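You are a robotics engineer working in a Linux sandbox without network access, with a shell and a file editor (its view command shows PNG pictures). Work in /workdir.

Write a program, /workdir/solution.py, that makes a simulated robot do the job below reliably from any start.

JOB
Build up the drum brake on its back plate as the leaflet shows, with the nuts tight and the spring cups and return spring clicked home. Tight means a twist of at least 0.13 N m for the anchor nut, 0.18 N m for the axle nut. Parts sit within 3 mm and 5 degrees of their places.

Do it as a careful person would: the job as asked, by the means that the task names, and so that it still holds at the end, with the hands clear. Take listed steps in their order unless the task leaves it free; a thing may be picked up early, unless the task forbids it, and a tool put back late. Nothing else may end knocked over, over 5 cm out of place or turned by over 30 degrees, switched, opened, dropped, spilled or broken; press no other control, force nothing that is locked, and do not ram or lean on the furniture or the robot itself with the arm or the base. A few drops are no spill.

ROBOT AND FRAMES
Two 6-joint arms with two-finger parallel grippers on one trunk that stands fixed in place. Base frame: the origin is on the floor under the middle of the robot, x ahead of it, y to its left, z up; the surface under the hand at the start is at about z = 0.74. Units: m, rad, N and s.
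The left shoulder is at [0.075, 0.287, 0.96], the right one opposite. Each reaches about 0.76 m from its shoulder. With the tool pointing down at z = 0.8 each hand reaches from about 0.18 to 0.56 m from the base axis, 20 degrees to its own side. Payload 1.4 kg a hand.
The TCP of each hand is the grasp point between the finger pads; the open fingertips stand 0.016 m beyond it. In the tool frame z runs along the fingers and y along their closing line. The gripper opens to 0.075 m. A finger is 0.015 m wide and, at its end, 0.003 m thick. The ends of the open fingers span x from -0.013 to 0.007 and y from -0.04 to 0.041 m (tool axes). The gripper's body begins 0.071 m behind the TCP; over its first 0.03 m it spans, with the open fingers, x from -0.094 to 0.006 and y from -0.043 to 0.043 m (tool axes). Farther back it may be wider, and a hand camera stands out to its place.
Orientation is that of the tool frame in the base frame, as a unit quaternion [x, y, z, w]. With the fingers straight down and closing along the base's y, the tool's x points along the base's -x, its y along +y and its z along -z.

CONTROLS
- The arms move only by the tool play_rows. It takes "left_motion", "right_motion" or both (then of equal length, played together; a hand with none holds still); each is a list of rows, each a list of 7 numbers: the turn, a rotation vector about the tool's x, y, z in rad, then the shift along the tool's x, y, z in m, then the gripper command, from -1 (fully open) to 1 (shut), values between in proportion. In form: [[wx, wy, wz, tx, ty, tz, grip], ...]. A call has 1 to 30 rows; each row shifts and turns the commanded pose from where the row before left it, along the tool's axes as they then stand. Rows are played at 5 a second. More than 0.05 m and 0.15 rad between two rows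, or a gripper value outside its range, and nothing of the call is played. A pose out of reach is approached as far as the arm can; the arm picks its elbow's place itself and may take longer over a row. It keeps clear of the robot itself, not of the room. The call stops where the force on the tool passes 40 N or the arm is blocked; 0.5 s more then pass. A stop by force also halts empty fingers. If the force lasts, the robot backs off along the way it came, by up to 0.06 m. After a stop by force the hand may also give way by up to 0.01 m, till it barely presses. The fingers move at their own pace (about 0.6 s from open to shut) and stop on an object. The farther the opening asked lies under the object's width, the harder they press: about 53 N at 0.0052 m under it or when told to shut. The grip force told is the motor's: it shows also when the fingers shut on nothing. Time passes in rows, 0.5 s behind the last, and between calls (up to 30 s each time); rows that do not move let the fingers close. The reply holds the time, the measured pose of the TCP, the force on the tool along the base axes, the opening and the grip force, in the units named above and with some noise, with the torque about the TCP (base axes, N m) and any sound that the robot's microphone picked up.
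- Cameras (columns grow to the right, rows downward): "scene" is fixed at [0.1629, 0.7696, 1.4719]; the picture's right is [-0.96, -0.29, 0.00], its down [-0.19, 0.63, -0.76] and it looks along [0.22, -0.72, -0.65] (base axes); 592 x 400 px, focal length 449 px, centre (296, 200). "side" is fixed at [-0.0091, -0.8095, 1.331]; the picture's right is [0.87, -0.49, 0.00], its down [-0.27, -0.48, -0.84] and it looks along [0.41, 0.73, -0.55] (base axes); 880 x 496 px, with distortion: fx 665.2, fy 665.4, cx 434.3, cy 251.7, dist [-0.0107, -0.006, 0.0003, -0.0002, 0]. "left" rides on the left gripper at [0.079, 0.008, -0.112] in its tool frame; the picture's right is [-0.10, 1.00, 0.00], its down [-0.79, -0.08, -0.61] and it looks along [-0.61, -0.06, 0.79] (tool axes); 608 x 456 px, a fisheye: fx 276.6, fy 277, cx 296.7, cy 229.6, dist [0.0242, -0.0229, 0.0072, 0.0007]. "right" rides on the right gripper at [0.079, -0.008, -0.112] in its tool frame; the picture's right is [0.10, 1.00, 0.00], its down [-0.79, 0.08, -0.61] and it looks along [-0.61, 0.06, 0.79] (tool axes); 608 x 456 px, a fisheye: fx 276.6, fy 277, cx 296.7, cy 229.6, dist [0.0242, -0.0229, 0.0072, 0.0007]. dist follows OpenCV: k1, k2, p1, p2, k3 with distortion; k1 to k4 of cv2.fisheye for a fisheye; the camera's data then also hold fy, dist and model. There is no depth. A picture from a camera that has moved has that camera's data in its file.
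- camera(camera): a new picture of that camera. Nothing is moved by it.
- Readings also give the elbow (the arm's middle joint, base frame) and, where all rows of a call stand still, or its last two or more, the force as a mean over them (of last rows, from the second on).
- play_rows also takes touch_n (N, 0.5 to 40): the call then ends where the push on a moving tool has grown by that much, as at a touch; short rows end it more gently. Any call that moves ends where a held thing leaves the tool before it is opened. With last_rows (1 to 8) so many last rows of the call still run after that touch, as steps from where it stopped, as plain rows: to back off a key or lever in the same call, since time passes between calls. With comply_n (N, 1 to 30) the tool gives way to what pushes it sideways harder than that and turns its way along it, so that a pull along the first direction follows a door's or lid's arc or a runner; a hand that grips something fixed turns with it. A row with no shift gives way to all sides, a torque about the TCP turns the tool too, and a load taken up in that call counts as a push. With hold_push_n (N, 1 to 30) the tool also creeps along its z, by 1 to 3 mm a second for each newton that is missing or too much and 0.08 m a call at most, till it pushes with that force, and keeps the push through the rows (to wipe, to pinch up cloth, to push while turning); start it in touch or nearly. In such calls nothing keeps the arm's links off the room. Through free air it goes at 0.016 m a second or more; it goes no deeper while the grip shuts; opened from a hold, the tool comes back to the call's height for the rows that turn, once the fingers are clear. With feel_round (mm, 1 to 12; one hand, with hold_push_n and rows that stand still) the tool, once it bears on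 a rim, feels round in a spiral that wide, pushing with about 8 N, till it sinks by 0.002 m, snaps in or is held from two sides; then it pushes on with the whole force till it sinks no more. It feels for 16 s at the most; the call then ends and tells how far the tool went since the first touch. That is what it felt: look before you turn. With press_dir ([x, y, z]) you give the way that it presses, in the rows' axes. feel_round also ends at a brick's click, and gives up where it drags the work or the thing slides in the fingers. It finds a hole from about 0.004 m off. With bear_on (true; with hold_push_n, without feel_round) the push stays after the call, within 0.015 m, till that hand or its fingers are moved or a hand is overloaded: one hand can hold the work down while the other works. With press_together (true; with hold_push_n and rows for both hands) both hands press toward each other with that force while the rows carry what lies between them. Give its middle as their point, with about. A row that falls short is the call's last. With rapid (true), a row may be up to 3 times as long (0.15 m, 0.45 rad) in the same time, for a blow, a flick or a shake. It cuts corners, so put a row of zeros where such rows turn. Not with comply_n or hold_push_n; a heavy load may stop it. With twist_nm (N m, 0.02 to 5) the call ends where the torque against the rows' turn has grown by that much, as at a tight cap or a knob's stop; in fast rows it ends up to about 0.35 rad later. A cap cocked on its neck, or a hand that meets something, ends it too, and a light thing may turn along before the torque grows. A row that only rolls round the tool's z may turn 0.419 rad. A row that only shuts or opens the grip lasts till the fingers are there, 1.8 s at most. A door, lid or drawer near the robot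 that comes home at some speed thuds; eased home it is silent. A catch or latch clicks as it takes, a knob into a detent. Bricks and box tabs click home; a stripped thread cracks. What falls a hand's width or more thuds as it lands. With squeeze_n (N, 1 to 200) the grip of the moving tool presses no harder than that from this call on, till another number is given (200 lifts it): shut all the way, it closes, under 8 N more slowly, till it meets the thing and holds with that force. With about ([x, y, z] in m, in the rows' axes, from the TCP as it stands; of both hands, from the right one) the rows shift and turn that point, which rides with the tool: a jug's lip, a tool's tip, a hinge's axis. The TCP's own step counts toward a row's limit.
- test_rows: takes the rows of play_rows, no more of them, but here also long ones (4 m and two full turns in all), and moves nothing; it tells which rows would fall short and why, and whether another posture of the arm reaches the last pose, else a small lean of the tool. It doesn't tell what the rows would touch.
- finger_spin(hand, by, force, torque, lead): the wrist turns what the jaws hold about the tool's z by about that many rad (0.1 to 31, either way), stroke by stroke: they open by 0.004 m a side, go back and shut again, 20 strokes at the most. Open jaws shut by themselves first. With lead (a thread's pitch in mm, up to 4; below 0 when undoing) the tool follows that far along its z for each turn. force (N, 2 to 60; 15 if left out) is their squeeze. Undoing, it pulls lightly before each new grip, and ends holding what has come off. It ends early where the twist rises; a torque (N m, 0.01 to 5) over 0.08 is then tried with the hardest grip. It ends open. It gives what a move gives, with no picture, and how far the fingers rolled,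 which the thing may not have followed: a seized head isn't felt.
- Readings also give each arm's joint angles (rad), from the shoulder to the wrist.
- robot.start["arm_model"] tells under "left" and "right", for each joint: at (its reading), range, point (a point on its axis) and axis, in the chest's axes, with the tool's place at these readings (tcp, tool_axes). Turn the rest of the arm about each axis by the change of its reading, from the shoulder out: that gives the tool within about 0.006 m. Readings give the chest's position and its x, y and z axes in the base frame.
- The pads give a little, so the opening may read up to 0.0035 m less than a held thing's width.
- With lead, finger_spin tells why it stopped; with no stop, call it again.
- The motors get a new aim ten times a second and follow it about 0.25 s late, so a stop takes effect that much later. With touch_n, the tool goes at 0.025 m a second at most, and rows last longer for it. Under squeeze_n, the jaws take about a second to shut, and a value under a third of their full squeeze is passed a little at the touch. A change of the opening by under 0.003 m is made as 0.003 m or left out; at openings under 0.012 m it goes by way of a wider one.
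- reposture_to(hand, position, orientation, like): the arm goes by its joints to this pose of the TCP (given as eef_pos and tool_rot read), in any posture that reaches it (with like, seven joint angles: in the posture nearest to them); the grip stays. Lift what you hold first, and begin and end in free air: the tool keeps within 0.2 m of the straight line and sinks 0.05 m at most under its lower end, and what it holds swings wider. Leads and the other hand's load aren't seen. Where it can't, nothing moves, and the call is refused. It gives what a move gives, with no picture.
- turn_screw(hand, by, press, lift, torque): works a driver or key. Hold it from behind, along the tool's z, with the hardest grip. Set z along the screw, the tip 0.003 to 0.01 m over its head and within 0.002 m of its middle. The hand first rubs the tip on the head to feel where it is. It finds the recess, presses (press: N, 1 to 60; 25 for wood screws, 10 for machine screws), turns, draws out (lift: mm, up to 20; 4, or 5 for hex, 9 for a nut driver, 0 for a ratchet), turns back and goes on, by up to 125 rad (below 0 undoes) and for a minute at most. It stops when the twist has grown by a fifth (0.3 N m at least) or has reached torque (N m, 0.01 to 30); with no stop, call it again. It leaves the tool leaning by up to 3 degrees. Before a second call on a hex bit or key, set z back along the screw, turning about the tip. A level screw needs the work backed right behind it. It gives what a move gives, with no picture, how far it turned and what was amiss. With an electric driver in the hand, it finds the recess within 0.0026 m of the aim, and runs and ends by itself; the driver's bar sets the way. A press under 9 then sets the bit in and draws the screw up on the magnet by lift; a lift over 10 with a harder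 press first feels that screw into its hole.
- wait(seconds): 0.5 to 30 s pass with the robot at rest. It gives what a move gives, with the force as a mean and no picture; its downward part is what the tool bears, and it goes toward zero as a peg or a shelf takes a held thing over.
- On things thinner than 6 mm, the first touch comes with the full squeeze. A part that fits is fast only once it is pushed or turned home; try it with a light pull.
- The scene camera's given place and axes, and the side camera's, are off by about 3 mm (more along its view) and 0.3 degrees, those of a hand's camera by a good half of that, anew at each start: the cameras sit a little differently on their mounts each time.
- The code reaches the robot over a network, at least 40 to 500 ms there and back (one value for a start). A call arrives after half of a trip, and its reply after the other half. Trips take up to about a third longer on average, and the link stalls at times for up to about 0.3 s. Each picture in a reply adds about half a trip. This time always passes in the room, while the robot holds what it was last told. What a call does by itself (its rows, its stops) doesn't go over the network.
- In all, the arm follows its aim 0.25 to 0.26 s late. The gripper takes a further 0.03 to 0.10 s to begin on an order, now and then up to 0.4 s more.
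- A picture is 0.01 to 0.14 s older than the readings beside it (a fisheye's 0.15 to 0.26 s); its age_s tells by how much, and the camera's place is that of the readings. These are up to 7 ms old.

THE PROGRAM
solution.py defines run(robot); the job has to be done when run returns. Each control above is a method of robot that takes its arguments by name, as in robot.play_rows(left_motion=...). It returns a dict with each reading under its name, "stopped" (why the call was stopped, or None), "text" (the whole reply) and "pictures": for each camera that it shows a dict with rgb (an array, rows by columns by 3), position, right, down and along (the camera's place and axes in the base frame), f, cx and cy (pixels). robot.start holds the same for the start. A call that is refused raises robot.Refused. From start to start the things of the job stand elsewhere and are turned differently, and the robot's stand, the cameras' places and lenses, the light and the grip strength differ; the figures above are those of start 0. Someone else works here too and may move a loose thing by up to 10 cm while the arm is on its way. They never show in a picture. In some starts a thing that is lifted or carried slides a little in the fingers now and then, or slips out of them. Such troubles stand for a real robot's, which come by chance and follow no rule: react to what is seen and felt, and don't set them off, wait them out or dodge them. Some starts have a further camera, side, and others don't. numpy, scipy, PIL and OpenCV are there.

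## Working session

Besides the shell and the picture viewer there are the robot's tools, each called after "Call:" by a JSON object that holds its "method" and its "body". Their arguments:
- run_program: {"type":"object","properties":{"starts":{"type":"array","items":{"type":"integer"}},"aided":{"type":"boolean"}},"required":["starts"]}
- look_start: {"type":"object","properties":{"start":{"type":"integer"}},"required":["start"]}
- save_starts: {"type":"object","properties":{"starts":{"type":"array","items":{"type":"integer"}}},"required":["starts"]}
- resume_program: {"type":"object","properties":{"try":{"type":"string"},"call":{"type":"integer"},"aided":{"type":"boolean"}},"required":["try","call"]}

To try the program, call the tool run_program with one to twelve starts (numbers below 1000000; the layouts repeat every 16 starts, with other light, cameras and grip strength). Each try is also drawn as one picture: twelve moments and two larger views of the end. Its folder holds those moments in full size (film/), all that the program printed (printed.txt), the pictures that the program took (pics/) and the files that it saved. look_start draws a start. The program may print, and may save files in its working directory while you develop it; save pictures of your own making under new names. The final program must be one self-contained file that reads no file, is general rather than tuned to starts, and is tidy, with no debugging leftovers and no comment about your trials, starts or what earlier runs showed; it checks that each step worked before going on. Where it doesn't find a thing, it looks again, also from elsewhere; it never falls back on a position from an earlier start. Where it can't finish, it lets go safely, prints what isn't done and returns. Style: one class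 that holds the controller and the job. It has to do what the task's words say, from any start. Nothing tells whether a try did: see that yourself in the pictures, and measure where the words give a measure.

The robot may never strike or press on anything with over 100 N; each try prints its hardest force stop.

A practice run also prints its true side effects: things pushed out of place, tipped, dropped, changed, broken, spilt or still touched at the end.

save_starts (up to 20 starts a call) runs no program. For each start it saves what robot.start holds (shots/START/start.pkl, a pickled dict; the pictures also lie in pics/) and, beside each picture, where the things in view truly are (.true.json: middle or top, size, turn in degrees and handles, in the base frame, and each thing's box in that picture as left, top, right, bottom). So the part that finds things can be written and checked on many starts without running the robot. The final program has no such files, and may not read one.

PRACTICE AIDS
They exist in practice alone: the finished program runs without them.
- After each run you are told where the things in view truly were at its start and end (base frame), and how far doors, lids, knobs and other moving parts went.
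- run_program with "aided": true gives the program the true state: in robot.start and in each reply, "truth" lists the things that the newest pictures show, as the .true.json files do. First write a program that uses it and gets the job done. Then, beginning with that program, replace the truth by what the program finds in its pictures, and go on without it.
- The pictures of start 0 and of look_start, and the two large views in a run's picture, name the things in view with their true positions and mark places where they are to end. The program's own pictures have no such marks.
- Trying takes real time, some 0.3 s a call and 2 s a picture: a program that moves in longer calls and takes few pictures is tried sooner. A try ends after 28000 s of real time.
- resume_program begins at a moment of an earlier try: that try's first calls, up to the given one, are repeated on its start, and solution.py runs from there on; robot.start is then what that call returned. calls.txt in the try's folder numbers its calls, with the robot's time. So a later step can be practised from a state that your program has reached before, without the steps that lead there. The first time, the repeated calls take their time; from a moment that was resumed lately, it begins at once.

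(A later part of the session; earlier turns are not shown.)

```bash
cd /workdir; cat src/70_plan.py src/90_job.py
```

```text
    # ------------------------------------------------------------------ planning grips

    def strain(self, hand, poses, opening, bodies, load=None):
        """How near each tool pose comes to the joints' limits and to other things; infinite where it can't be taken."""
        joints = self.solve(hand, poses)
        slack = (self.slack(joints) - 0.04) / 0.25
        strain, reached = np.full(len(poses), np.inf), slack > 0
        if reached.any():
            room, fingers = self.gaps(hand, joints[reached], opening, bodies, load, 0.014, alone=True)
            shares = np.array([slack[reached], room[:, fingers].min(1) / 0.005, (room[:, ~fingers].min(1) - 0.0015) / 0.01])
            lean = self.tilt(poses[reached])
            total = (np.maximum(1 - shares, 0) ** 2).sum(0) + 0.5 * (lean - 10 * DEG) ** 2 + 0.04 * joints[reached, 5] ** 2
            total += 2 * poses[reached, 2, 1] ** 2
            strain[reached] = np.where(shares.min(0) > 0, total, np.inf)
        return strain

    def pinch_poses(self, part, point, direction, along):
        """The tool poses that pinch a part at a point, closing nearly level, at every tilt."""
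        point, direction = self.carry(part.pose, np.multiply(point, MM)), part.pose[:3, :3] @ direction
        point[2] = max(point[2], self.floor_under(point[None], [self.plate, *self.boards])[0] + 7 * MM)
        if along:
            closings = [direction] if abs(direction[2]) < 0.3 else []
        elif abs(direction[2]) > 0.99:
            closings = self.spin(2, np.arange(0, np.pi, 15 * DEG))[:, :, 0]
        else:
            level = np.cross(direction, UP) / np.linalg.norm(direction[:2])
            leans = np.arange(-36, 37, 12) * DEG if part.kind == "return spring" else [0]
            closings = [level * np.cos(lean) + np.cross(direction, level) * np.sin(lean) for lean in leans]
        turns = [np.zeros((0, 3, 3))]
        for closing in (*closings, *np.negative(closings)):
            down = (closing * closing[2] - UP) / np.linalg.norm(closing[:2])
            turns.append(np.c_[np.cross(closing, down), closing, down] @ self.spin(1, -TILTS))
        turns = np.concatenate(turns)
        return self.frames(point - turns @ PAD, turns)

    def picks(self, part):
        """The ways in which either hand can take a part, the easiest first."""
        picks, others = [], self.obstacles(part)
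        for point, direction, width, along in PINCHES[part.kind]:
            poses = self.pinch_poses(part, point, direction, along)
            fingers = self.finger_balls((width + 3) * MM)
            centres = fingers[:, :3] @ np.swapaxes(poses[:, :3, :3], 1, 2) + poses[:, None, :3, 3]
            poses = poses[(self.distance([part], centres, 0.015) - fingers[:, 3]).min(1) > 0] if len(poses) else poses
            for hand in self.hands if len(poses) else ():
                clear = self.slack(self.solve(hand, self.frame(UP * 0.03) @ poses)) > 0.02
                spares = np.array([18, 12, 7]) * MM
                strains = np.array([self.strain(hand, poses[clear], width * MM + spare, others) for spare in spares])
                strains += np.array([[0], [0.25], [0.8]])
                for pose, column in zip(poses[clear], strains.T):
                    if np.isfinite(column.min()):
                        picks.append(Record(hand=hand, pose=pose, grip=self.inverse(pose) @ part.pose, width=width * MM,
                                            opening=width * MM + spares[column.argmin()], strain=column.min()))
        return sorted(picks, key=lambda pick: pick.strain)

    def likenesses(self, kind):
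        """The moves of a part onto itself."""
        traits = KINDS[kind]
        order = 24 if traits.order in (0, 6) else traits.order
        moves = self.frames(np.zeros(3), self.spin(2, np.arange(order) * 2 * np.pi / order))
        flip = self.frame(2 * self.shapes[kind].centre[2] * UP, (np.pi, 0, 0))
        return np.concatenate([moves, moves @ flip]) if traits.reversible else moves

    def best_mount(self, hand, grip, width, place, bodies):
        """The easiest way to bring a held part to its place: strain, the part's pose, and the height at which to let go."""
        seats = place.pose @ self.likenesses(place.kind)
        poses = seats @ self.inverse(grip)
        usable = self.slack(self.solve(hand, self.frame(UP * (place.levels[0] + 0.012)) @ poses)) > 0.02
        best = np.inf, None, 0.0
        for drop in place.drops if usable.any() else ():
            toll = (drop - place.drops[0]) * 60
            if toll < best[0]:
                strains = self.strain(hand, self.frame(UP * drop) @ poses[usable], width + 4 * MM, bodies) + toll
                best = min(best, (strains.min(), seats[usable][strains.argmin()], drop), key=lambda entry: entry[0])
        return best

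    def direct_pick(self, part, picks, place):
        """The pick from which a part goes straight to its place with the least strain, if there is one."""
        best, least, tried, bodies = None, np.inf, {}, self.obstacles(part)
        for pick in picks:
            if pick.strain < least:
                alike = pick.grip[:3, 2] if KINDS[part.kind].order in (0, 6) else pick.grip[:3, :3].ravel()
                key = (pick.hand.name, pick.width, *np.round(alike, 2), *np.round(pick.grip[:3, 3], 3))
                if key not in tried:
                    tried[key] = self.best_mount(pick.hand, pick.grip, pick.width, place, bodies)[0]
                if pick.strain + tried[key] < least:
                    best, least = pick, pick.strain + tried[key]
        self.least = least  #dev
        return best

    def free_spots(self, part):
        """Level places on the boards and between them that have room for a small part."""
        x, y = np.meshgrid(np.arange(-0.14, 0.141, 0.02), np.arange(-0.38, 0.381, 0.02))
        spots = self.carry(self.plate.pose, np.c_[x.ravel(), y.ravel(), np.zeros(x.size)])
        spots[:, 2] = self.floor_under(spots, [self.plate, *self.boards])
        disc = np.vstack([self.arc(radius)[::step] for radius, step in ((1, 9), (12, 4), (24, 3))]) * MM
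        around = spots[:, None] + np.c_[disc, np.full(len(disc), 11 * MM)]
        level = np.ptp(self.floor_under(around, [self.plate, *self.boards]), axis=1) < 2 * MM
        roomy = self.distance(self.obstacles(part), around, 0.01).min(1) > 9 * MM
        return spots[level & roomy & (spots[:, 2] < self.plate.pose[2, 3] - 0.02)]

    def resting(self, kind, turn):
        """The tilt into which a part drops from a turn on level ground, and the angle that it drops through."""
        traits = KINDS[kind]
        tilt = np.arccos(np.clip(abs(turn[2, 2]) if traits.reversible else turn[2, 2], -1, 1)) / DEG
        rest = min(traits.rests, key=lambda rest: abs(rest - tilt))
        askew = np.arcsin(min(abs(turn[2, 1]), 1)) / DEG if traits.order in (1, 2) else 0
        return rest, max(abs(rest - tilt) * (3 if kind == "camshaft" and rest == 0 else 1), askew)

    def set_downs(self, part, picks, place):
        """Ways to pick a part and put it down nearer upright, or handier for mounting; the most promising first."""
        spots, bodies, options = self.free_spots(part), self.obstacles(part), {}
        for pick in picks:
            for tilt in TILTS if abs(pick.pose[2, 1]) < 0.1 else ():
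                rest, fall = self.resting(part.kind, self.tool_turn(0, tilt) @ pick.grip[:3, :3])
                cost = pick.strain + (fall / 12) ** 2 + max(abs(tilt - 5 * DEG) / DEG - 35, 0) / 8
                if fall < 24:
                    options.setdefault((rest, pick.hand.name), []).append((cost, pick, tilt))
        nearest = min(self.hands, key=lambda hand: np.linalg.norm(hand.shoulder - place.pose[:3, 3]))
        for (rest, _), entries in sorted(options.items(), key=lambda item: item[0][0] + min(entry[0] for entry in item[1])):
            for _, pick, tilt in sorted(entries, key=lambda entry: entry[0])[:3]:
                offsets = spots[:, :2] - pick.hand.shoulder[:2]
                headings = np.arctan2(offsets[:, 1], offsets[:, 0])[:, None] + np.arange(-90, 91, 30) * DEG
                held = self.body(part.kind, self.frame(turn=self.tool_turn(0, tilt)) @ pick.grip)
                stood = self.frame((*-self.middle(held)[:2], -self.lowest(held)), self.tool_turn(0, tilt))
                poses = (self.frames(spots[:, None], self.spin(2, headings)) @ stood).reshape(-1, 4, 4)
                reach = np.linalg.norm(poses[:, :2, 3] - nearest.shoulder[:2], axis=1)
                strains = self.strain(pick.hand, self.frame(UP * 2 * MM) @ poses, pick.width + 10 * MM, bodies)
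                strains += np.abs(reach - 0.36) * 6
                chosen = []
                for index in np.argsort(strains)[:min(np.isfinite(strains).sum(), 60)]:
                    laid = self.body(part.kind, poses[index] @ pick.grip)
                    outline = self.carry(laid.pose, laid.shape.balls[::4, :3]) * [1, 1, 0] + UP * (self.lowest(laid) + 11 * MM)
                    fresh = all(np.abs(poses[index] - other).max() > 0.07 for other in chosen)
                    if fresh and len(chosen) < 3 and self.distance(bodies, outline, 0.01).min() > 9 * MM:
                        chosen.append(poses[index])
                        yield pick, laid.pose, self.settled(laid, rest)

    def settled(self, part, rest):
        """A part after it has dropped into a rest tilt."""
        axis = part.pose[:3, 2] * (np.sign(part.pose[2, 2] + 1e-9) if KINDS[part.kind].reversible else 1)
        hinge = np.cross(UP, axis) / (np.linalg.norm(axis[:2]) + 1e-9)
        turn = self.frame(turn=hinge * (rest * DEG - np.arccos(np.clip(axis[2], -1, 1))))[:3, :3] @ part.pose[:3, :3]
        return self.laid(part.kind, turn, self.middle(part), self.lowest(part))

    def hangings(self, part, picks):
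        """Ways to lay the return spring across its two blocks, where it rolls upright by itself."""
        hung = self.body(part.kind, self.boards[0].pose @ self.frame(np.add(SPRING_BLOCKS, (0, 0, 1.05 - RING_RISE)) * MM))
        rolls = np.arange(-100, 101, 10) * DEG
        rises = (RING_RISE * (1 - np.cos(rolls) + np.abs(np.sin(rolls)))) * MM
        seats = hung.pose @ self.frames(np.c_[-RING_RISE * MM * np.sin(rolls), 0 * rolls, rises], self.spin(1, rolls))
        seats = np.concatenate([seats, seats @ self.frame(turn=(0, 0, np.pi))])
        options = []
        for pick in picks[:60]:
            strains = self.strain(pick.hand, seats @ self.inverse(pick.grip), pick.width + 10 * MM, self.obstacles(part))
            strains += pick.strain + np.tile(rolls, 2) ** 2
            options.append((strains.min(), pick, seats[strains.argmin()]))
        for strain, pick, seat in sorted(options, key=lambda option: option[0])[:1]:
            if np.isfinite(strain):
                yield pick, seat, hung

    def plan(self, part, place, detours):
        """The first pick on a way to mount a part, and where to put it down in between (None: nowhere)."""
        picks = self.picks(part)
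        pick = self.direct_pick(part, picks, place)
        if pick or not detours:
            return pick, None
        moves = self.set_downs(part, picks, place)
        if part.kind == "return spring":
            moves = chain(self.hangings(part, picks), (move for move in moves if move[2].pose[2, 2] < 0.9))
        loose = self.loose
        for pick, seat, result in islice(moves, 12 // detours):
            self.loose = [body for body in loose if body is not part]
            onward = self.plan(result, place, detours - 1)[0]
            self.loose = loose
            if onward:
                return pick, seat
        return None, None

    # ------------------------------------------------------------------ the job

    def place(self, kind, spot, levels, drops, lean=10, play=0, on=None, yaw=0, foot=(0, 0, 0), ways=()):
        """Where a part belongs, on the plate or on another part; lengths in mm, angles in degrees.

        It meets its pins at the levels over that place, and is let go between the two drops. Its foot is swept on
        with the lean, along any way or one of those given, and then has that much more play than a close fit."""
        base = next((part for part in self.mounted if part.kind == on), self.plate)
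        return Record(kind=kind, pose=base.pose @ self.frame(np.multiply(spot, MM), (0, 0, yaw * DEG)), levels=np.multiply(levels, MM),
                      drops=np.arange(drops[0], drops[1] + 1, 2) * MM, lean=lean * DEG, play=play * MM, foot=np.multiply(foot, MM),
                      ways=list(ways))

    def places(self):
        """The places of the parts, in the leaflet's order."""
        shoes = dict(zip(SIDES, ("left shoe", "right shoe")))
        anchor, steady, roller = ({side: np.multiply(pin, (1, side)) for side in SIDES} for pin in (ANCHOR_PIN, STEADY_PIN, ROLLER_PIN))
        yield from (self.place("anchor bush", (*anchor[side], 0), [36], (0, 16)) for side in SIDES)
        yield self.place("cam bush", (*CAM_HOLE, -12.6), [12.6], (0, 6), -8)
        yield from (self.place(shoes[side], (0, 0, 0), [25], (0, 0), 9, 2, foot=(*steady[side], 15), ways=[-side * Y]) for side in SIDES)
        yield self.place("camshaft", (*CAM_HOLE, -15.5), [24], (0, 12), -9, 2, yaw=90)
        yield from (self.place("roller", (*roller[side], 19), [12.5], (0, 8), 10, 4, shoes[side]) for side in SIDES)
        yield self.place("link", (ANCHOR_PIN[0], 0, 19), [17], (0, 10), 10, 1, ways=[X, -X])
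        yield from (self.place("anchor nut", (*anchor[side], 24), [12], (7, 7)) for side in SIDES)
        yield from (self.place("steady spring", (*steady[side], 19), [21], (0, 10), 6, 5) for side in SIDES)
        yield from (self.place("cup", (*steady[side], 33.5), [6.5], (0, 0)) for side in SIDES)
        yield self.place("return spring", (SPRING_POST[0], 0, 20.05 - RING_RISE), [9.5], (0, 0), 8, 4, ways=[X, -X])
        yield self.place("hub", (0, 0, 26), [70, 48], (0, 4), 6, 5)
        yield self.place("washer", (0, 0, 78), [18], (0, 8), 10, 1)
        yield self.place("axle nut", (0, 0, 82.2), [13.8], (8, 8))

    def sight_placed(self, views, place):
        """The part as views show it at its place, or caught higher up on its pin."""
        tilt = 0.02 if place.kind in ("left shoe", "right shoe", "link", "return spring") else 0.005
        yaw, fits = 0.06 if KINDS[place.kind].order else 0, []
        for rise in np.arange(0, place.levels[0] + 1e-6, 4 * MM):
            fit = self.body(place.kind, self.frame(UP * rise) @ place.pose)
            self.refine(fit, views, 0.8 * MM + place.play / 4, 1.5 * MM, tilt, yaw, (3, 2, 1.2, 0.8), self.obstacles())
            fits.append((fit.score - 0.06 * (rise > 0 and "nut" not in place.kind), fit))
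        part = max(fits, key=lambda entry: entry[0])[1]
        gap = self.twist(self.inverse(place.pose) @ part.pose)
        self.note("check", part.kind, np.array([f[0] for f in fits]), gap[:3] / MM, gap[3:] / DEG)  #dev
        return part

    def sits(self, part, place):
        """Whether a part is seen in its place; a nut, whether it is on its pin."""
        gap = self.twist(self.inverse(place.pose) @ part.pose)
        highest = place.levels[0] if "nut" in place.kind else 3 * MM
        turned = np.linalg.norm(gap[3:] * [1, 1, KINDS[place.kind].order in (1, 2)])
        return part.score > 0.12 and np.linalg.norm(gap[:2]) < 3 * MM + place.play / 2 and -3 * MM < gap[2] < highest and turned < 3.5 * DEG

    def check(self, hand, place):
        """Looks at a place, in doubt from two more sides; gives the part as it is seen there."""
        self.tag = "check " + place.kind  #dev
        views = [self.locate(hand)]
        part = self.sight_placed(views, place)
        if not self.sits(part, place):
            self.open_to(hand, 0.0)
            for side in SIDES:
                if self.approach(hand, self.body(place.kind, place.pose), side):
                    views.append(self.locate(hand))
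            part = self.sight_placed(views, place)
        self.tr(self.middle(self.body(place.kind, place.pose)))  #dev
        return part

    def bring(self, place):
        """Gets the part for a place into a hand, in a grip from which it can be mounted; gives that hand."""
        shunned = []
        for _ in range(10):
            part = self.fetch(place, shunned)
            if part is None:
                return None
            pick, stage = self.plan(part, place, 1)
            pick, stage = (pick, stage) if pick else self.plan(part, place, 2)
            self.note("plan", part.kind, pick and (pick.hand.name, round(float(pick.strain), 2), round(self.tilt(pick.pose) / DEG)), stage is not None)  #dev
            doubts = [other for other in self.loose if not other.seen and np.linalg.norm(self.middle(other) - self.middle(part)) < 0.1]
            if pick is None and doubts:
                self.inspect(min(doubts, key=lambda other: other.score))
            elif pick is None:
                shunned.append(part)
            elif self.take(part, pick):
                if stage is None:
                    return pick.hand
                self.set_down(pick.hand, stage)
        return None

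    def press_in(self, hand, place):
        """Brings a held part that is on its pins fully home; tells whether that is done, as far as the hand can tell."""
        if place.kind in CLIPS:
            return self.click_home(hand, place)
        for _ in range(3 if "shoe" in place.kind else 0):
            self.stir(hand, place, 0.0)
            if self.offset(hand, place)[2] < 2.5 * MM:
                break
        return True

    def mount(self, place):
        """Gets a part onto its place and fastens it, anew where that fails; tells whether it sits there."""
        self.site = place
        for _ in range(4):
            hand = self.bring(place)
            if hand is None:
                return False
            on = self.put_on(hand, place)
            home = on and self.press_in(hand, place)
            self.note("PUT", on, home)  #dev
            if self.holding(hand) and not on:
                self.put_aside(hand)
                continue
            left = self.body(place.kind, place.pose) if hand.held else self.loose.pop()
            if np.linalg.norm(self.middle(left) - self.carry(place.pose, left.shape.centre)) < 0.04:
                self.relax(hand)
                self.let_go(hand)
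                part = self.check(hand, place)
                if self.sits(part, place) and (home or place.kind not in CLIPS):
                    done = "nut" not in place.kind or self.screw(part, place)
                    self.mounted.append(part if "shoe" in place.kind or "nut" in place.kind else self.body(place.kind, place.pose))
                    return done
                left = part if part.score > 0.2 else left
            self.note("NOT SEATED")  #dev
            self.list_loose(left)
            left.seen = left.score > 0.2
        return False

    def build(self):
        """Does the whole job; gives the kinds of the parts that are not in their places."""
        views = self.get_bearings()
        self.find_boards(views, self.edge_maps(views))
        self.take_stock(views)
        del views
        for place in self.places():
            if not self.mount(place):
                return [place.kind] + [kind for kind in self.lacking() if kind != place.kind]
        return []
```

```bash
cd /workdir; cat src/80_handle.py src/85_fasten.py
```

```text
    # ------------------------------------------------------------------ taking and leaving parts

    def line(self, hand, pose, step=4 * MM):
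        """Rows of true joint angles along a straight way from where the tool is to a pose."""
        start = self.tool_pose(hand)
        turn = self.twist(self.inverse(start) @ pose)[3:]
        count = int(max(np.linalg.norm((pose - start)[:3, 3]) / step, np.linalg.norm(turn) / 0.06)) + 1
        shares = np.linspace(0, 1, count + 1)[1:, None]
        return self.solve(hand, self.frames(start[:3, 3] + shares * (pose - start)[:3, 3],
                                            start[:3, :3] @ Rotation.from_rotvec(shares * turn).as_matrix()))

    def rise(self, hand, height):
        """Lifts the hand straight up, at first slowly."""
        rows = self.spaced(hand, self.raised(hand, self.tool_pose(hand), height), 0.08)
        self.glide((hand, np.vstack([rows[:4], rows[4::3], rows[-1:]])))

    def shut(self, hand, width, squeeze=200):
        """Closes the fingers gently on something of that width; tells whether they hold it."""
        if hand.opening > width + 8 * MM:
            self.set_opening(hand, width + 4 * MM)
        self.set_opening(hand, 0, squeeze_n=squeeze)
        self.note("shut", hand.name, width / MM, hand.width / MM, self.reply[hand.name + "_finger_force"])  #dev
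        return -4 * MM < hand.width - width < 2 * MM

    def resight(self, hand, part):
        """Corrects a loose part's pose by a picture from just above; tells whether it still lies there."""
        view, fit = self.look(hand), self.body(part.kind, part.pose.copy())
        self.snap(fit, view, 0.009)
        yaw = 0.05 if KINDS[part.kind].order or abs(part.pose[2, 2]) < 0.9 else 0
        self.refine(fit, [view], 2 * MM, 1.3 * MM, 0.005, yaw, (2, 1.2, 0.8), self.obstacles(part))
        self.note("resight", part.kind, fit.score, (fit.pose - part.pose)[:3, 3] / MM)  #dev
        there = fit.score + self.colour_match(fit, view) > 0.13 and np.linalg.norm(self.middle(fit) - self.middle(part)) < 9 * MM
        part.pose = fit.pose if there else part.pose
        return there

    def take(self, part, pick):
        """Looks at a part once more, grips it and lifts it; tells whether the hand has it."""
        hand, part.seen = pick.hand, False
        self.park(self.other(hand))
        self.tag = "take " + part.kind  #dev
        self.open_to(hand, pick.opening)
        self.travel(hand, self.frame(UP * 0.026) @ pick.pose)
        if not self.resight(hand, part):
            return False
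        pose = part.pose @ self.inverse(pick.grip)
        self.settle(hand, pose, 2 * MM, self.led(hand, self.line(hand, pose)))
        if self.shut(hand, pick.width):
            self.loose = [other for other in self.loose if other is not part]
            hand.held, hand.hold, hand.grip = part, hand.width, pick.grip.copy()
            hand.grip[[0, 2], 3] = (self.inverse(self.tool_pose(hand)) @ part.pose)[[0, 2], 3]
            hand.grasp = hand.grip
        else:
            self.set_opening(hand, pick.opening)
        self.rise(hand, 0.04)
        return self.holding(hand)

    def holding(self, hand):
        """Whether the hand still has its part; one that is gone is listed where it may have fallen."""
        if hand.held and hand.width < hand.hold - 3.5 * MM:
            self.note("LOST", hand.held.kind, hand.width / MM)  #dev
            self.list_loose(self.grounded(self.body(hand.held.kind, self.tool_pose(hand) @ hand.grip)))
            hand.held = None
        return hand.held is not None

    def list_loose(self, part):
        part.seen, part.odds = False, {part.kind: 1.0}
        self.loose.append(part)

    def sight_held(self, hand, view):
        """Fits the held part's place in the fingers to a view; it may have slid or swung between the pads."""
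        tool, others = view.pose @ self.inverse(hand.mount), self.obstacles()[:1]
        pivot, fits = tool @ self.frame(PAD), []
        spread = np.array([2 * MM, 0.5 * MM, 2 * MM, 0.7 * DEG, 1.5 * DEG, 0.7 * DEG])
        for swing in (None, 0, -7, 7, -15, 15):
            body = self.body(hand.held.kind, pivot @ self.frame(turn=Y * (swing or 0) * DEG) @ self.frame(-PAD) @ hand.grasp)
            if swing is not None:
                self.snap(body, view, 0.008, tool[:3, [0, 2]].T * [[0.8], [1]])
            found = self.fit([body], [view], pivot, spread, (4, 3, 2, 1.2, 0.8), others)
            fits.append((found.score - (0 if swing is None else 0.05 + 0.003 * abs(swing)), found, self.inverse(tool) @ body.pose))
        merit, found, start = max(fits, key=lambda entry: entry[0])
        self.note("held", hand.held.kind, np.array([f[0] for f in fits]), np.r_[found.state[:3] / MM, found.state[3:] / DEG])  #dev
        if merit > 0.15:
            hand.grasp, hand.grip = start, self.inverse(tool) @ found.move @ tool @ start

    def locate(self, hand):
        """Takes a picture and makes the arm's model agree with the plate in it; follows the plate if it has slid."""
        view = self.look(hand)
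        held = [self.body(hand.held.kind, self.tool_pose(hand) @ hand.grip)] if hand.held else []
        sighting = self.sight_plate(view, 6, held) or self.sight_plate(view, 40, held, least=0.25)
        if sighting:
            self.repose(view)
            x, y, _, _, _, yaw = self.twist(self.inverse(self.plate.pose) @ view.pose @ self.inverse(sighting.camera))
            self.note("located", sighting.score, np.array([x / MM, y / MM, yaw / DEG]))  #dev
            if np.hypot(x, y) > 6 * MM or abs(yaw) > 1.8 * DEG:
                self.note("PLATE MOVED")  #dev
                move = self.plate.pose @ self.frame((x, y, 0), UP * yaw) @ self.inverse(self.plate.pose)
                for body in (self.plate, self.site, *self.mounted):
                    body.pose = move @ body.pose
            view.pose = self.plate.pose @ sighting.camera
            hand.local = hand.local + self.solve(hand, view.pose @ self.inverse(hand.mount)) - self.true_joints(hand)
        return view

    def let_go(self, hand):
        """Opens the fingers as wide as there is room for, and draws the hand up."""
        joints, others = self.true_joints(hand)[None], self.obstacles()
        rooms = {}
        for spare in np.array([16, 12, 8, 5]) * MM:
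            room, fingers = self.gaps(hand, joints + self.solve(hand, self.frame(UP * 2 * MM) @ self.tool_pose(hand)) - joints[0],
                                      hand.width + spare, others, limit=0.003, alone=True)
            rooms[spare] = room[0, fingers].min() + 0.1 * spare
        self.set_opening(hand, hand.width + max(rooms, key=rooms.get))
        hand.held = None
        self.rise(hand, 0.045)

    def set_down(self, hand, pose):
        """Stands the held part on what is under a pose and lists it as loose again."""
        kind = hand.held.kind
        place = Record(kind=kind, pose=pose, foot=self.shapes[kind].centre)
        self.tag = "set down " + kind  #dev
        self.travel(hand, self.over(hand, place, UP * 0.015))
        if self.holding(hand):
            self.sight_held(hand, self.look(hand))
            self.settle(hand, self.over(hand, place, UP * 5 * MM))
            self.work(hand, [self.pushing(hand, place, UP * z * MM, push=-UP * (z < 0)) for z in (4, 3, 2, 1, 0, -1, -1.5, -1.5, -1.5)])
            self.relax(hand)
        if self.holding(hand):
            self.let_go(hand)
            part = self.body(kind, pose)
            self.list_loose(self.settled(part, self.resting(kind, pose[:3, :3])[0]))

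    def put_aside(self, hand):
        """Sets down what the hand holds: where there is room, or else where it was taken."""
        part = hand.held
        pick = Record(hand=hand, pose=self.frame(turn=DOWN), grip=hand.grip, width=hand.width, strain=0)
        self.set_down(hand, next((seat for _, seat, _ in self.set_downs(part, [pick], self.site)), part.pose))

    # ------------------------------------------------------------------ fitting parts by feel

    def over(self, hand, place, shift, turn=(0, 0, 0)):
        """The tool's pose with the held part shifted from its place, and turned about its foot."""
        foot = self.carry(place.pose, place.foot)
        return self.frame(foot + shift, turn) @ self.frame(-foot) @ place.pose @ self.inverse(hand.grip)

    def offset(self, hand, place):
        """How far the held part's foot is from its place."""
        return self.carry(self.tool_pose(hand) @ hand.grip, place.foot) - self.carry(place.pose, place.foot)

    def pushing(self, hand, place, shift, turn=(0, 0, 0), push=(0, 0, 0)):
        """The command at which the part, shifted and turned from its place, pushes with a force at its foot."""
        joints = self.aim_for(hand, self.solve(hand, self.over(hand, place, shift, turn)))
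        return joints + self.strain_for(hand, joints, self.carry(hand.grip, place.foot), np.asarray(push, float))

    def work(self, hand, rows, dither=1.15, **options):
        """Plays commands in touch with the work, with a dither that keeps the joints from sticking."""
        return self.play((hand, self.shaken(np.array(rows), dither, dither)), **options)

    def relax(self, hand):
        """Takes the push off the hand, where it is."""
        self.play((hand, np.linspace(hand.command, hand.joints, 4)[1:]))

    def line_up(self, hand, place):
        """Brings the held part just over its place, by sight; tells whether the hand still has it."""
        self.travel(hand, self.over(hand, place, UP * (place.levels[0] + 0.012)))
        for last in (False, True):
            if self.holding(hand):
                self.sight_held(hand, self.locate(hand))
                self.note("offset", (self.offset(hand, place) - UP * place.levels[0]) / MM)  #dev
                if not last:
                    self.settle(hand, self.over(hand, place, UP * (place.levels[0] + 6 * MM)))
        return self.holding(hand)

    def sweeps(self, hand, place, level):
        """The ways in which the leaning part can be swept onto its place, the best first."""
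        ahead = self.over(hand, place, UP * level)[:3, 0] * [-1, -1, 0] * np.sign(place.lean)
        ahead /= np.linalg.norm(ahead)
        ways = place.ways or [ahead, -ahead, np.cross(UP, ahead), np.cross(ahead, UP)]
        poses = [self.over(hand, place, UP * level - way * 4 * MM, np.cross(way, UP) * place.lean) for way in ways]
        strains = self.strain(hand, np.array(poses), hand.width, self.obstacles()) + 0.15 * np.arange(len(ways))
        return [ways[index] for index in np.argsort(strains)[:max(1, np.isfinite(strains).sum())]]

    def thread(self, hand, place, mouth, way):
        """Leans the part, sweeps it along a way over a pin's top or a hole's mouth until it catches, and rights it."""
        turn, start = np.cross(way, UP) * place.lean, mouth - way * 4 * MM
        self.settle(hand, self.over(hand, place, start + UP * 5 * MM, turn), 3 * MM)
        self.work(hand, [self.pushing(hand, place, start + UP * z * MM, turn) for z in (4, 3, 2, 1, 0, -1, -2, -2)]
                  + [self.pushing(hand, place, start - UP * 2 * MM, turn, -UP * 3)] * 4, 1.3)
        self.note("touched", (self.offset(hand, place) - mouth) / MM, way)  #dev
        shares = np.minimum(np.linspace(0, 1.3, 14), 1)
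        self.work(hand, [self.pushing(hand, place, start + (mouth - start) * share - UP * 3 * MM, turn, way * 3 * share - UP * 4)
                         for share in shares]
                  + [self.pushing(hand, place, mouth - UP * (3 + 3 * share) * MM, turn * (1 - share), way * (3 - 3 * share ** 3) - UP * 4)
                     for share in shares], 1.1)
        self.note("swept", (self.offset(hand, place) - mouth) / MM)  #dev

    def lower(self, hand, place, height):
        """Lets the part down along its pin to a height over its place."""
        here = self.offset(hand, place)
        heights = np.r_[np.arange(here[2], height, -2.5 * MM)[1:], np.full(5, height)]
        self.work(hand, [self.pushing(hand, place, np.r_[here[:2], z], push=-UP * 2) for z in heights], 1.3)
        self.note("lowered", self.offset(hand, place) / MM, height / MM)  #dev

    def wiggle(self, hand, place, push):
        """Pushes the part to all four sides; gives the middle of where it went and how far apart that was."""
        here, ends = self.offset(hand, place), []
        ahead = self.tool_pose(hand)[:3, 1] * [1, 1, 0]
        for way in (np.cross(ahead, UP), np.cross(UP, ahead), ahead, -ahead):
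            self.work(hand, [self.pushing(hand, place, here, push=way * 2.5 * share - UP * push) for share in (0.3, 0.7, 1, 1, 1, 1)], 1.0)
            ends.append(self.offset(hand, place))
        centre, apart = np.mean(ends, axis=0), max(np.linalg.norm((ends[0] - ends[1])[:2]), np.linalg.norm((ends[2] - ends[3])[:2]))
        self.work(hand, [self.pushing(hand, place, centre, push=-UP * push)] * 4)
        self.note("wiggled", centre / MM, apart / MM, *(np.array(ends) - centre) / MM)  #dev
        return centre, apart

    def stir(self, hand, place, height, push=4):
        """Presses the part down while it is moved round and twisted a little, so that it drops into its seat."""
        here = np.r_[self.offset(hand, place)[:2], height]
        steps = np.arange(56)
        size = np.minimum(np.minimum(steps + 1, steps[::-1]) / 8, 1)
        self.work(hand, [self.pushing(hand, place, here, UP * 3.5 * DEG * share * np.sin(step * 0.27),
                                      np.array([np.cos(step * 0.65), np.sin(step * 0.65), 0]) * 2.5 * share - UP * push)
                         for step, share in zip(steps, size)], 1.0)
        self.note("stirred", self.offset(hand, place) / MM)  #dev

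    def draw_up(self, hand, place, height):
        """Draws the part back up along its pin."""
        here = self.offset(hand, place)
        self.work(hand, [self.pushing(hand, place, np.r_[here[:2], z]) for z in np.r_[np.arange(here[2], height, 2.5 * MM), height]], 1.3)

    def engage(self, hand, place, level, floor):
        """Gets the part onto a pin or step that it meets at a level, and down to a floor; tells whether it is on."""
        ways = self.sweeps(hand, place, level)
        for attempt, slip in enumerate(np.array([0, 0, 4, -4, 0, 0] if level == place.levels[0] else [0] * 4) * MM):
            ahead = self.tool_pose(hand)[:3, 0] * [1, 1, 0]
            self.thread(hand, place, UP * level + slip * ahead / np.linalg.norm(ahead), ways[attempt % len(ways)])
            probe = max(floor, level - 12 * MM)
            self.lower(hand, place, probe)
            if not self.holding(hand):
                return False
            if self.offset(hand, place)[2] < max(probe + 3.5 * MM, (probe + level) / 2):
                centre, apart = self.wiggle(hand, place, 1.5)
                if apart < 8 * MM + place.play and np.linalg.norm(centre[:2]) < 9 * MM:
                    if floor < probe:
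                        self.lower(hand, place, floor)
                    return True
            self.draw_up(hand, place, level + 8 * MM)
            if not self.holding(hand):
                return False
            self.sight_held(hand, self.locate(hand))
        return False

    def put_on(self, hand, place):
        """Puts the held part onto its place, short of letting go; tells whether it is on."""
        self.tag = "mount " + place.kind  #dev
        self.sight_held(hand, self.look(hand))
        _, seat, drop = self.best_mount(hand, hand.grip, hand.width, place, self.obstacles())
        if seat is None:
            _, seat, drop = self.best_mount(hand, hand.grasp, hand.width, place, self.obstacles())
        if seat is None:
            return False
        if seat[2, 2] < 0:
            flip = self.likenesses(place.kind)[len(self.likenesses(place.kind)) // 2]
            seat, hand.grip, hand.grasp = seat @ flip, hand.grip @ flip, hand.grasp @ flip
        place.pose = seat
        floors = [level + 6 * MM for level in place.levels[1:]] + [drop]
        return self.line_up(hand, place) and all(self.engage(hand, place, *stage) for stage in zip(place.levels, floors))

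    # ------------------------------------------------------------------ nuts and clips

    def spanner(self, nut, headings, tilt, rise=0.0):
        """The tool poses that pinch a nut near its top."""
        turns = self.tool_turn(np.asarray(headings), tilt)
        return self.frames(nut.pose[:3, 3] + UP * (nut.shape.high[2] - 2.5 * MM + rise) - turns @ PAD, turns)

    def best_swing(self, place):
        """The hand, tilt and range of heading, whole flats wide, with which a nut is turned most easily."""
        nut, bodies, options = self.body(place.kind, place.pose), self.obstacles(), []
        opening = PINCHES[place.kind][0][2] * MM + SPANNER_PLAY
        for hand in self.hands:
            headings = np.arctan2(*(place.pose[:3, 3] - hand.shoulder)[1::-1]) + np.arange(-120, 121, 5) * DEG
            for tilt in TILTS[TILTS > -10 * DEG]:
                strains = np.max([self.strain(hand, self.spanner(nut, headings, tilt, rise), opening, bodies)
                                  for rise in (6 * MM, place.levels[0] + 0.012)], axis=0)
                for flats in (1, 2, 3):
                    worst = np.lib.stride_tricks.sliding_window_view(strains, 12 * flats + 1).max(1)
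                    options.append(Record(hand=hand, tilt=tilt, end=headings[worst.argmin()], span=flats * 60 * DEG,
                                          opening=opening, cost=worst.min() + 1.5 / flats))
        return min((option for option in options if np.isfinite(option.cost)), key=lambda option: option.cost, default=None)

    def sight_nut(self, hand, nut, place):
        """Finds how far down its thread a nut has come and how its flats stand; tells whether it is seen."""
        view, fits = self.locate(hand), []
        height, yaw = nut.pose[2, 3], self.heading(nut.pose)
        for rise, turn in ((0, 0), (0, 20), (0, -20), (3, 0), (-3, 0), (6, 0)):
            fit = self.body(nut.kind, self.frame((*place.pose[:2, 3], height + rise * MM), UP * (yaw + turn * DEG)))
            self.refine(fit, [view], 0.4 * MM, 2 * MM, 0, 0.1, (2, 1.2, 0.8), self.obstacles())
            fits.append((fit.score - 0.03 * bool(rise or turn), fit))
        merit, fit = max(fits, key=lambda entry: entry[0])
        self.note("nut", np.array([f[0] for f in fits]), (fit.pose - place.pose)[:3, 3] / MM, (height - place.pose[2, 3]) / MM, (self.heading(fit.pose) - yaw) / DEG)  #dev
        if merit > 0.15:
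            height, yaw = fit.pose[2, 3], self.heading(fit.pose)
        nut.pose = self.frame((*place.pose[:2, 3], height), UP * yaw)
        return merit > 0.15

    def swing_back(self, swing, nut):
        """Takes the open fingers round a nut to the far end of their swing, square to its flats."""
        hand, top = swing.hand, swing.end + swing.span + 8 * DEG
        now, start = swing.end + self.swing_left(swing), top - (top - self.heading(nut.pose) + np.pi / 2) % (60 * DEG)
        poses = self.spanner(nut, np.linspace(now, start, int(abs(start - now) / (7 * DEG)) + 2), swing.tilt)
        self.settle(hand, poses[-1], 3 * MM, self.led(hand, self.solve(hand, poses)))

    def swing_left(self, swing):
        """How far the hand can still turn before its swing ends."""
        return (self.heading(self.tool_pose(swing.hand)) - swing.end + np.pi / 2) % (2 * np.pi) - np.pi / 2

    def stroke(self, swing, nut, pace):
        """Turns a lightly gripped nut on, by a pace per row, until the swing ends or the twist rises; tells if it rose."""
        hand, left = swing.hand, self.swing_left(swing)
        headings = swing.end + np.r_[np.linspace(left, 0, int(abs(left) / pace) + 2)[1:], 0]
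        joints = self.solve(hand, self.spanner(nut, headings, swing.tilt))
        rows = self.led(hand, joints) + [self.strain_for(hand, row, PAD, -UP * 2) for row in joints]
        ran = self.play((hand, rows), twist_nm=0.15, squeeze_n=SPANNER_SQUEEZE)
        self.note("stroke", pace / DEG, left / DEG, self.swing_left(swing) / DEG, hand.width / MM, (self.carry(self.tool_pose(hand), PAD) - nut.pose[:3, 3]) / MM, np.array(self.reply[hand.name + "_wrist_torque"]), np.array(self.reply[hand.name + "_contact_force"]))  #dev
        return not ran or self.swing_left(swing) > 2.5 * DEG

    def turn_on(self, swing, nut, place):
        """Grips a nut and turns it through one swing, slowly near its seat; tells whether it has come tight."""
        hand, left, tight = swing.hand, self.swing_left(swing), False
        far = nut.pose[2, 3] - place.pose[2, 3] - THREAD_PITCH * left / (2 * np.pi) > 1.5 * MM
        self.set_opening(hand, 0, squeeze_n=SPANNER_SQUEEZE)
        for _ in range(5):
            if not self.stroke(swing, nut, (7 if far else 2.5) * DEG):
                break
            tight = self.stands_firm(hand, place.kind)
            if tight or self.swing_left(swing) < 10 * DEG:
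                break
        sunk = THREAD_PITCH * (left - self.swing_left(swing)) / (2 * np.pi)
        nut.pose = self.frame(nut.pose[:3, 3] - UP * sunk, UP * (self.heading(self.tool_pose(hand)) + np.pi / 2))
        self.relax(hand)
        self.set_opening(hand, swing.opening, squeeze_n=200)
        return tight

    def stands_firm(self, hand, kind):
        """Twists a gripped nut with its proof torque, a few times over; tells whether it has stopped giving way."""
        torque = PROOF_TORQUE[kind]
        for _ in range(4):
            before, joints = self.tool_pose(hand), hand.joints
            self.work(hand, [joints + self.strain_for(hand, joints, PAD, -UP, -torque * share) for share in (0.4, 0.7, 1, 1, 1, 1, 1, 1)],
                      1.0, squeeze_n=200)
            turned = -self.twist(self.tool_pose(hand) @ self.inverse(before))[5]
            self.note("proof", turned / DEG, hand.width / MM, np.array(self.reply[hand.name + "_wrist_torque"]))  #dev
            if turned < 0.4 * DEG:
                return hand.width > PINCHES[kind][0][2] * MM - 3 * MM
        return False

    def screw(self, nut, place):
        """Runs a nut that sits on its pin down the thread, swing by swing; tells whether it is tight on its seat."""
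        swing = self.best_swing(place)
        if swing is None:
            return False
        hand, jams, done = swing.hand, 0, False
        self.note("swing", hand.name, swing.tilt / DEG, swing.end / DEG, swing.span / DEG, swing.cost)  #dev
        self.park(self.other(hand))
        self.open_to(hand, swing.opening)
        self.travel(hand, self.spanner(nut, swing.end + swing.span, swing.tilt, 0.014))
        for count in range(int(24 * np.pi / swing.span)):
            if count % round(np.pi / swing.span) == 0:
                self.sight_nut(hand, nut, place)
                self.tr(self.middle(nut))  #dev
            self.swing_back(swing, nut)
            if self.turn_on(swing, nut, place):
                self.sight_nut(hand, nut, place)
                self.tr(self.middle(nut))  #dev
                done, jams = nut.pose[2, 3] - place.pose[2, 3] < 2 * MM, jams + 1
                if done or jams > 3:
                    break
        self.rise(hand, 0.045)
        return done

    def click_home(self, hand, place):
        """Presses the held part down ever harder, until it is heard to click; tells whether it did."""
        here = self.offset(hand, place) * [1, 1, 0]
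        for force in range(6, 35, 4):
            ran = self.work(hand, [self.pushing(hand, place, here, push=-UP * (force - 4 + 4 * share)) for share in (0.3, 0.6, 1, 1, 1, 1)], 0.8)
            self.note("press", force, ran, self.offset(hand, place) / MM, np.array(self.reply[hand.name + "_contact_force"]), [l for l in self.reply["text"].split("\n") if "heard" in l])  #dev
            if any(sound in self.reply["text"] for sound in ("snap", "click")):
                return True
            if not ran:
                break
        return False
```

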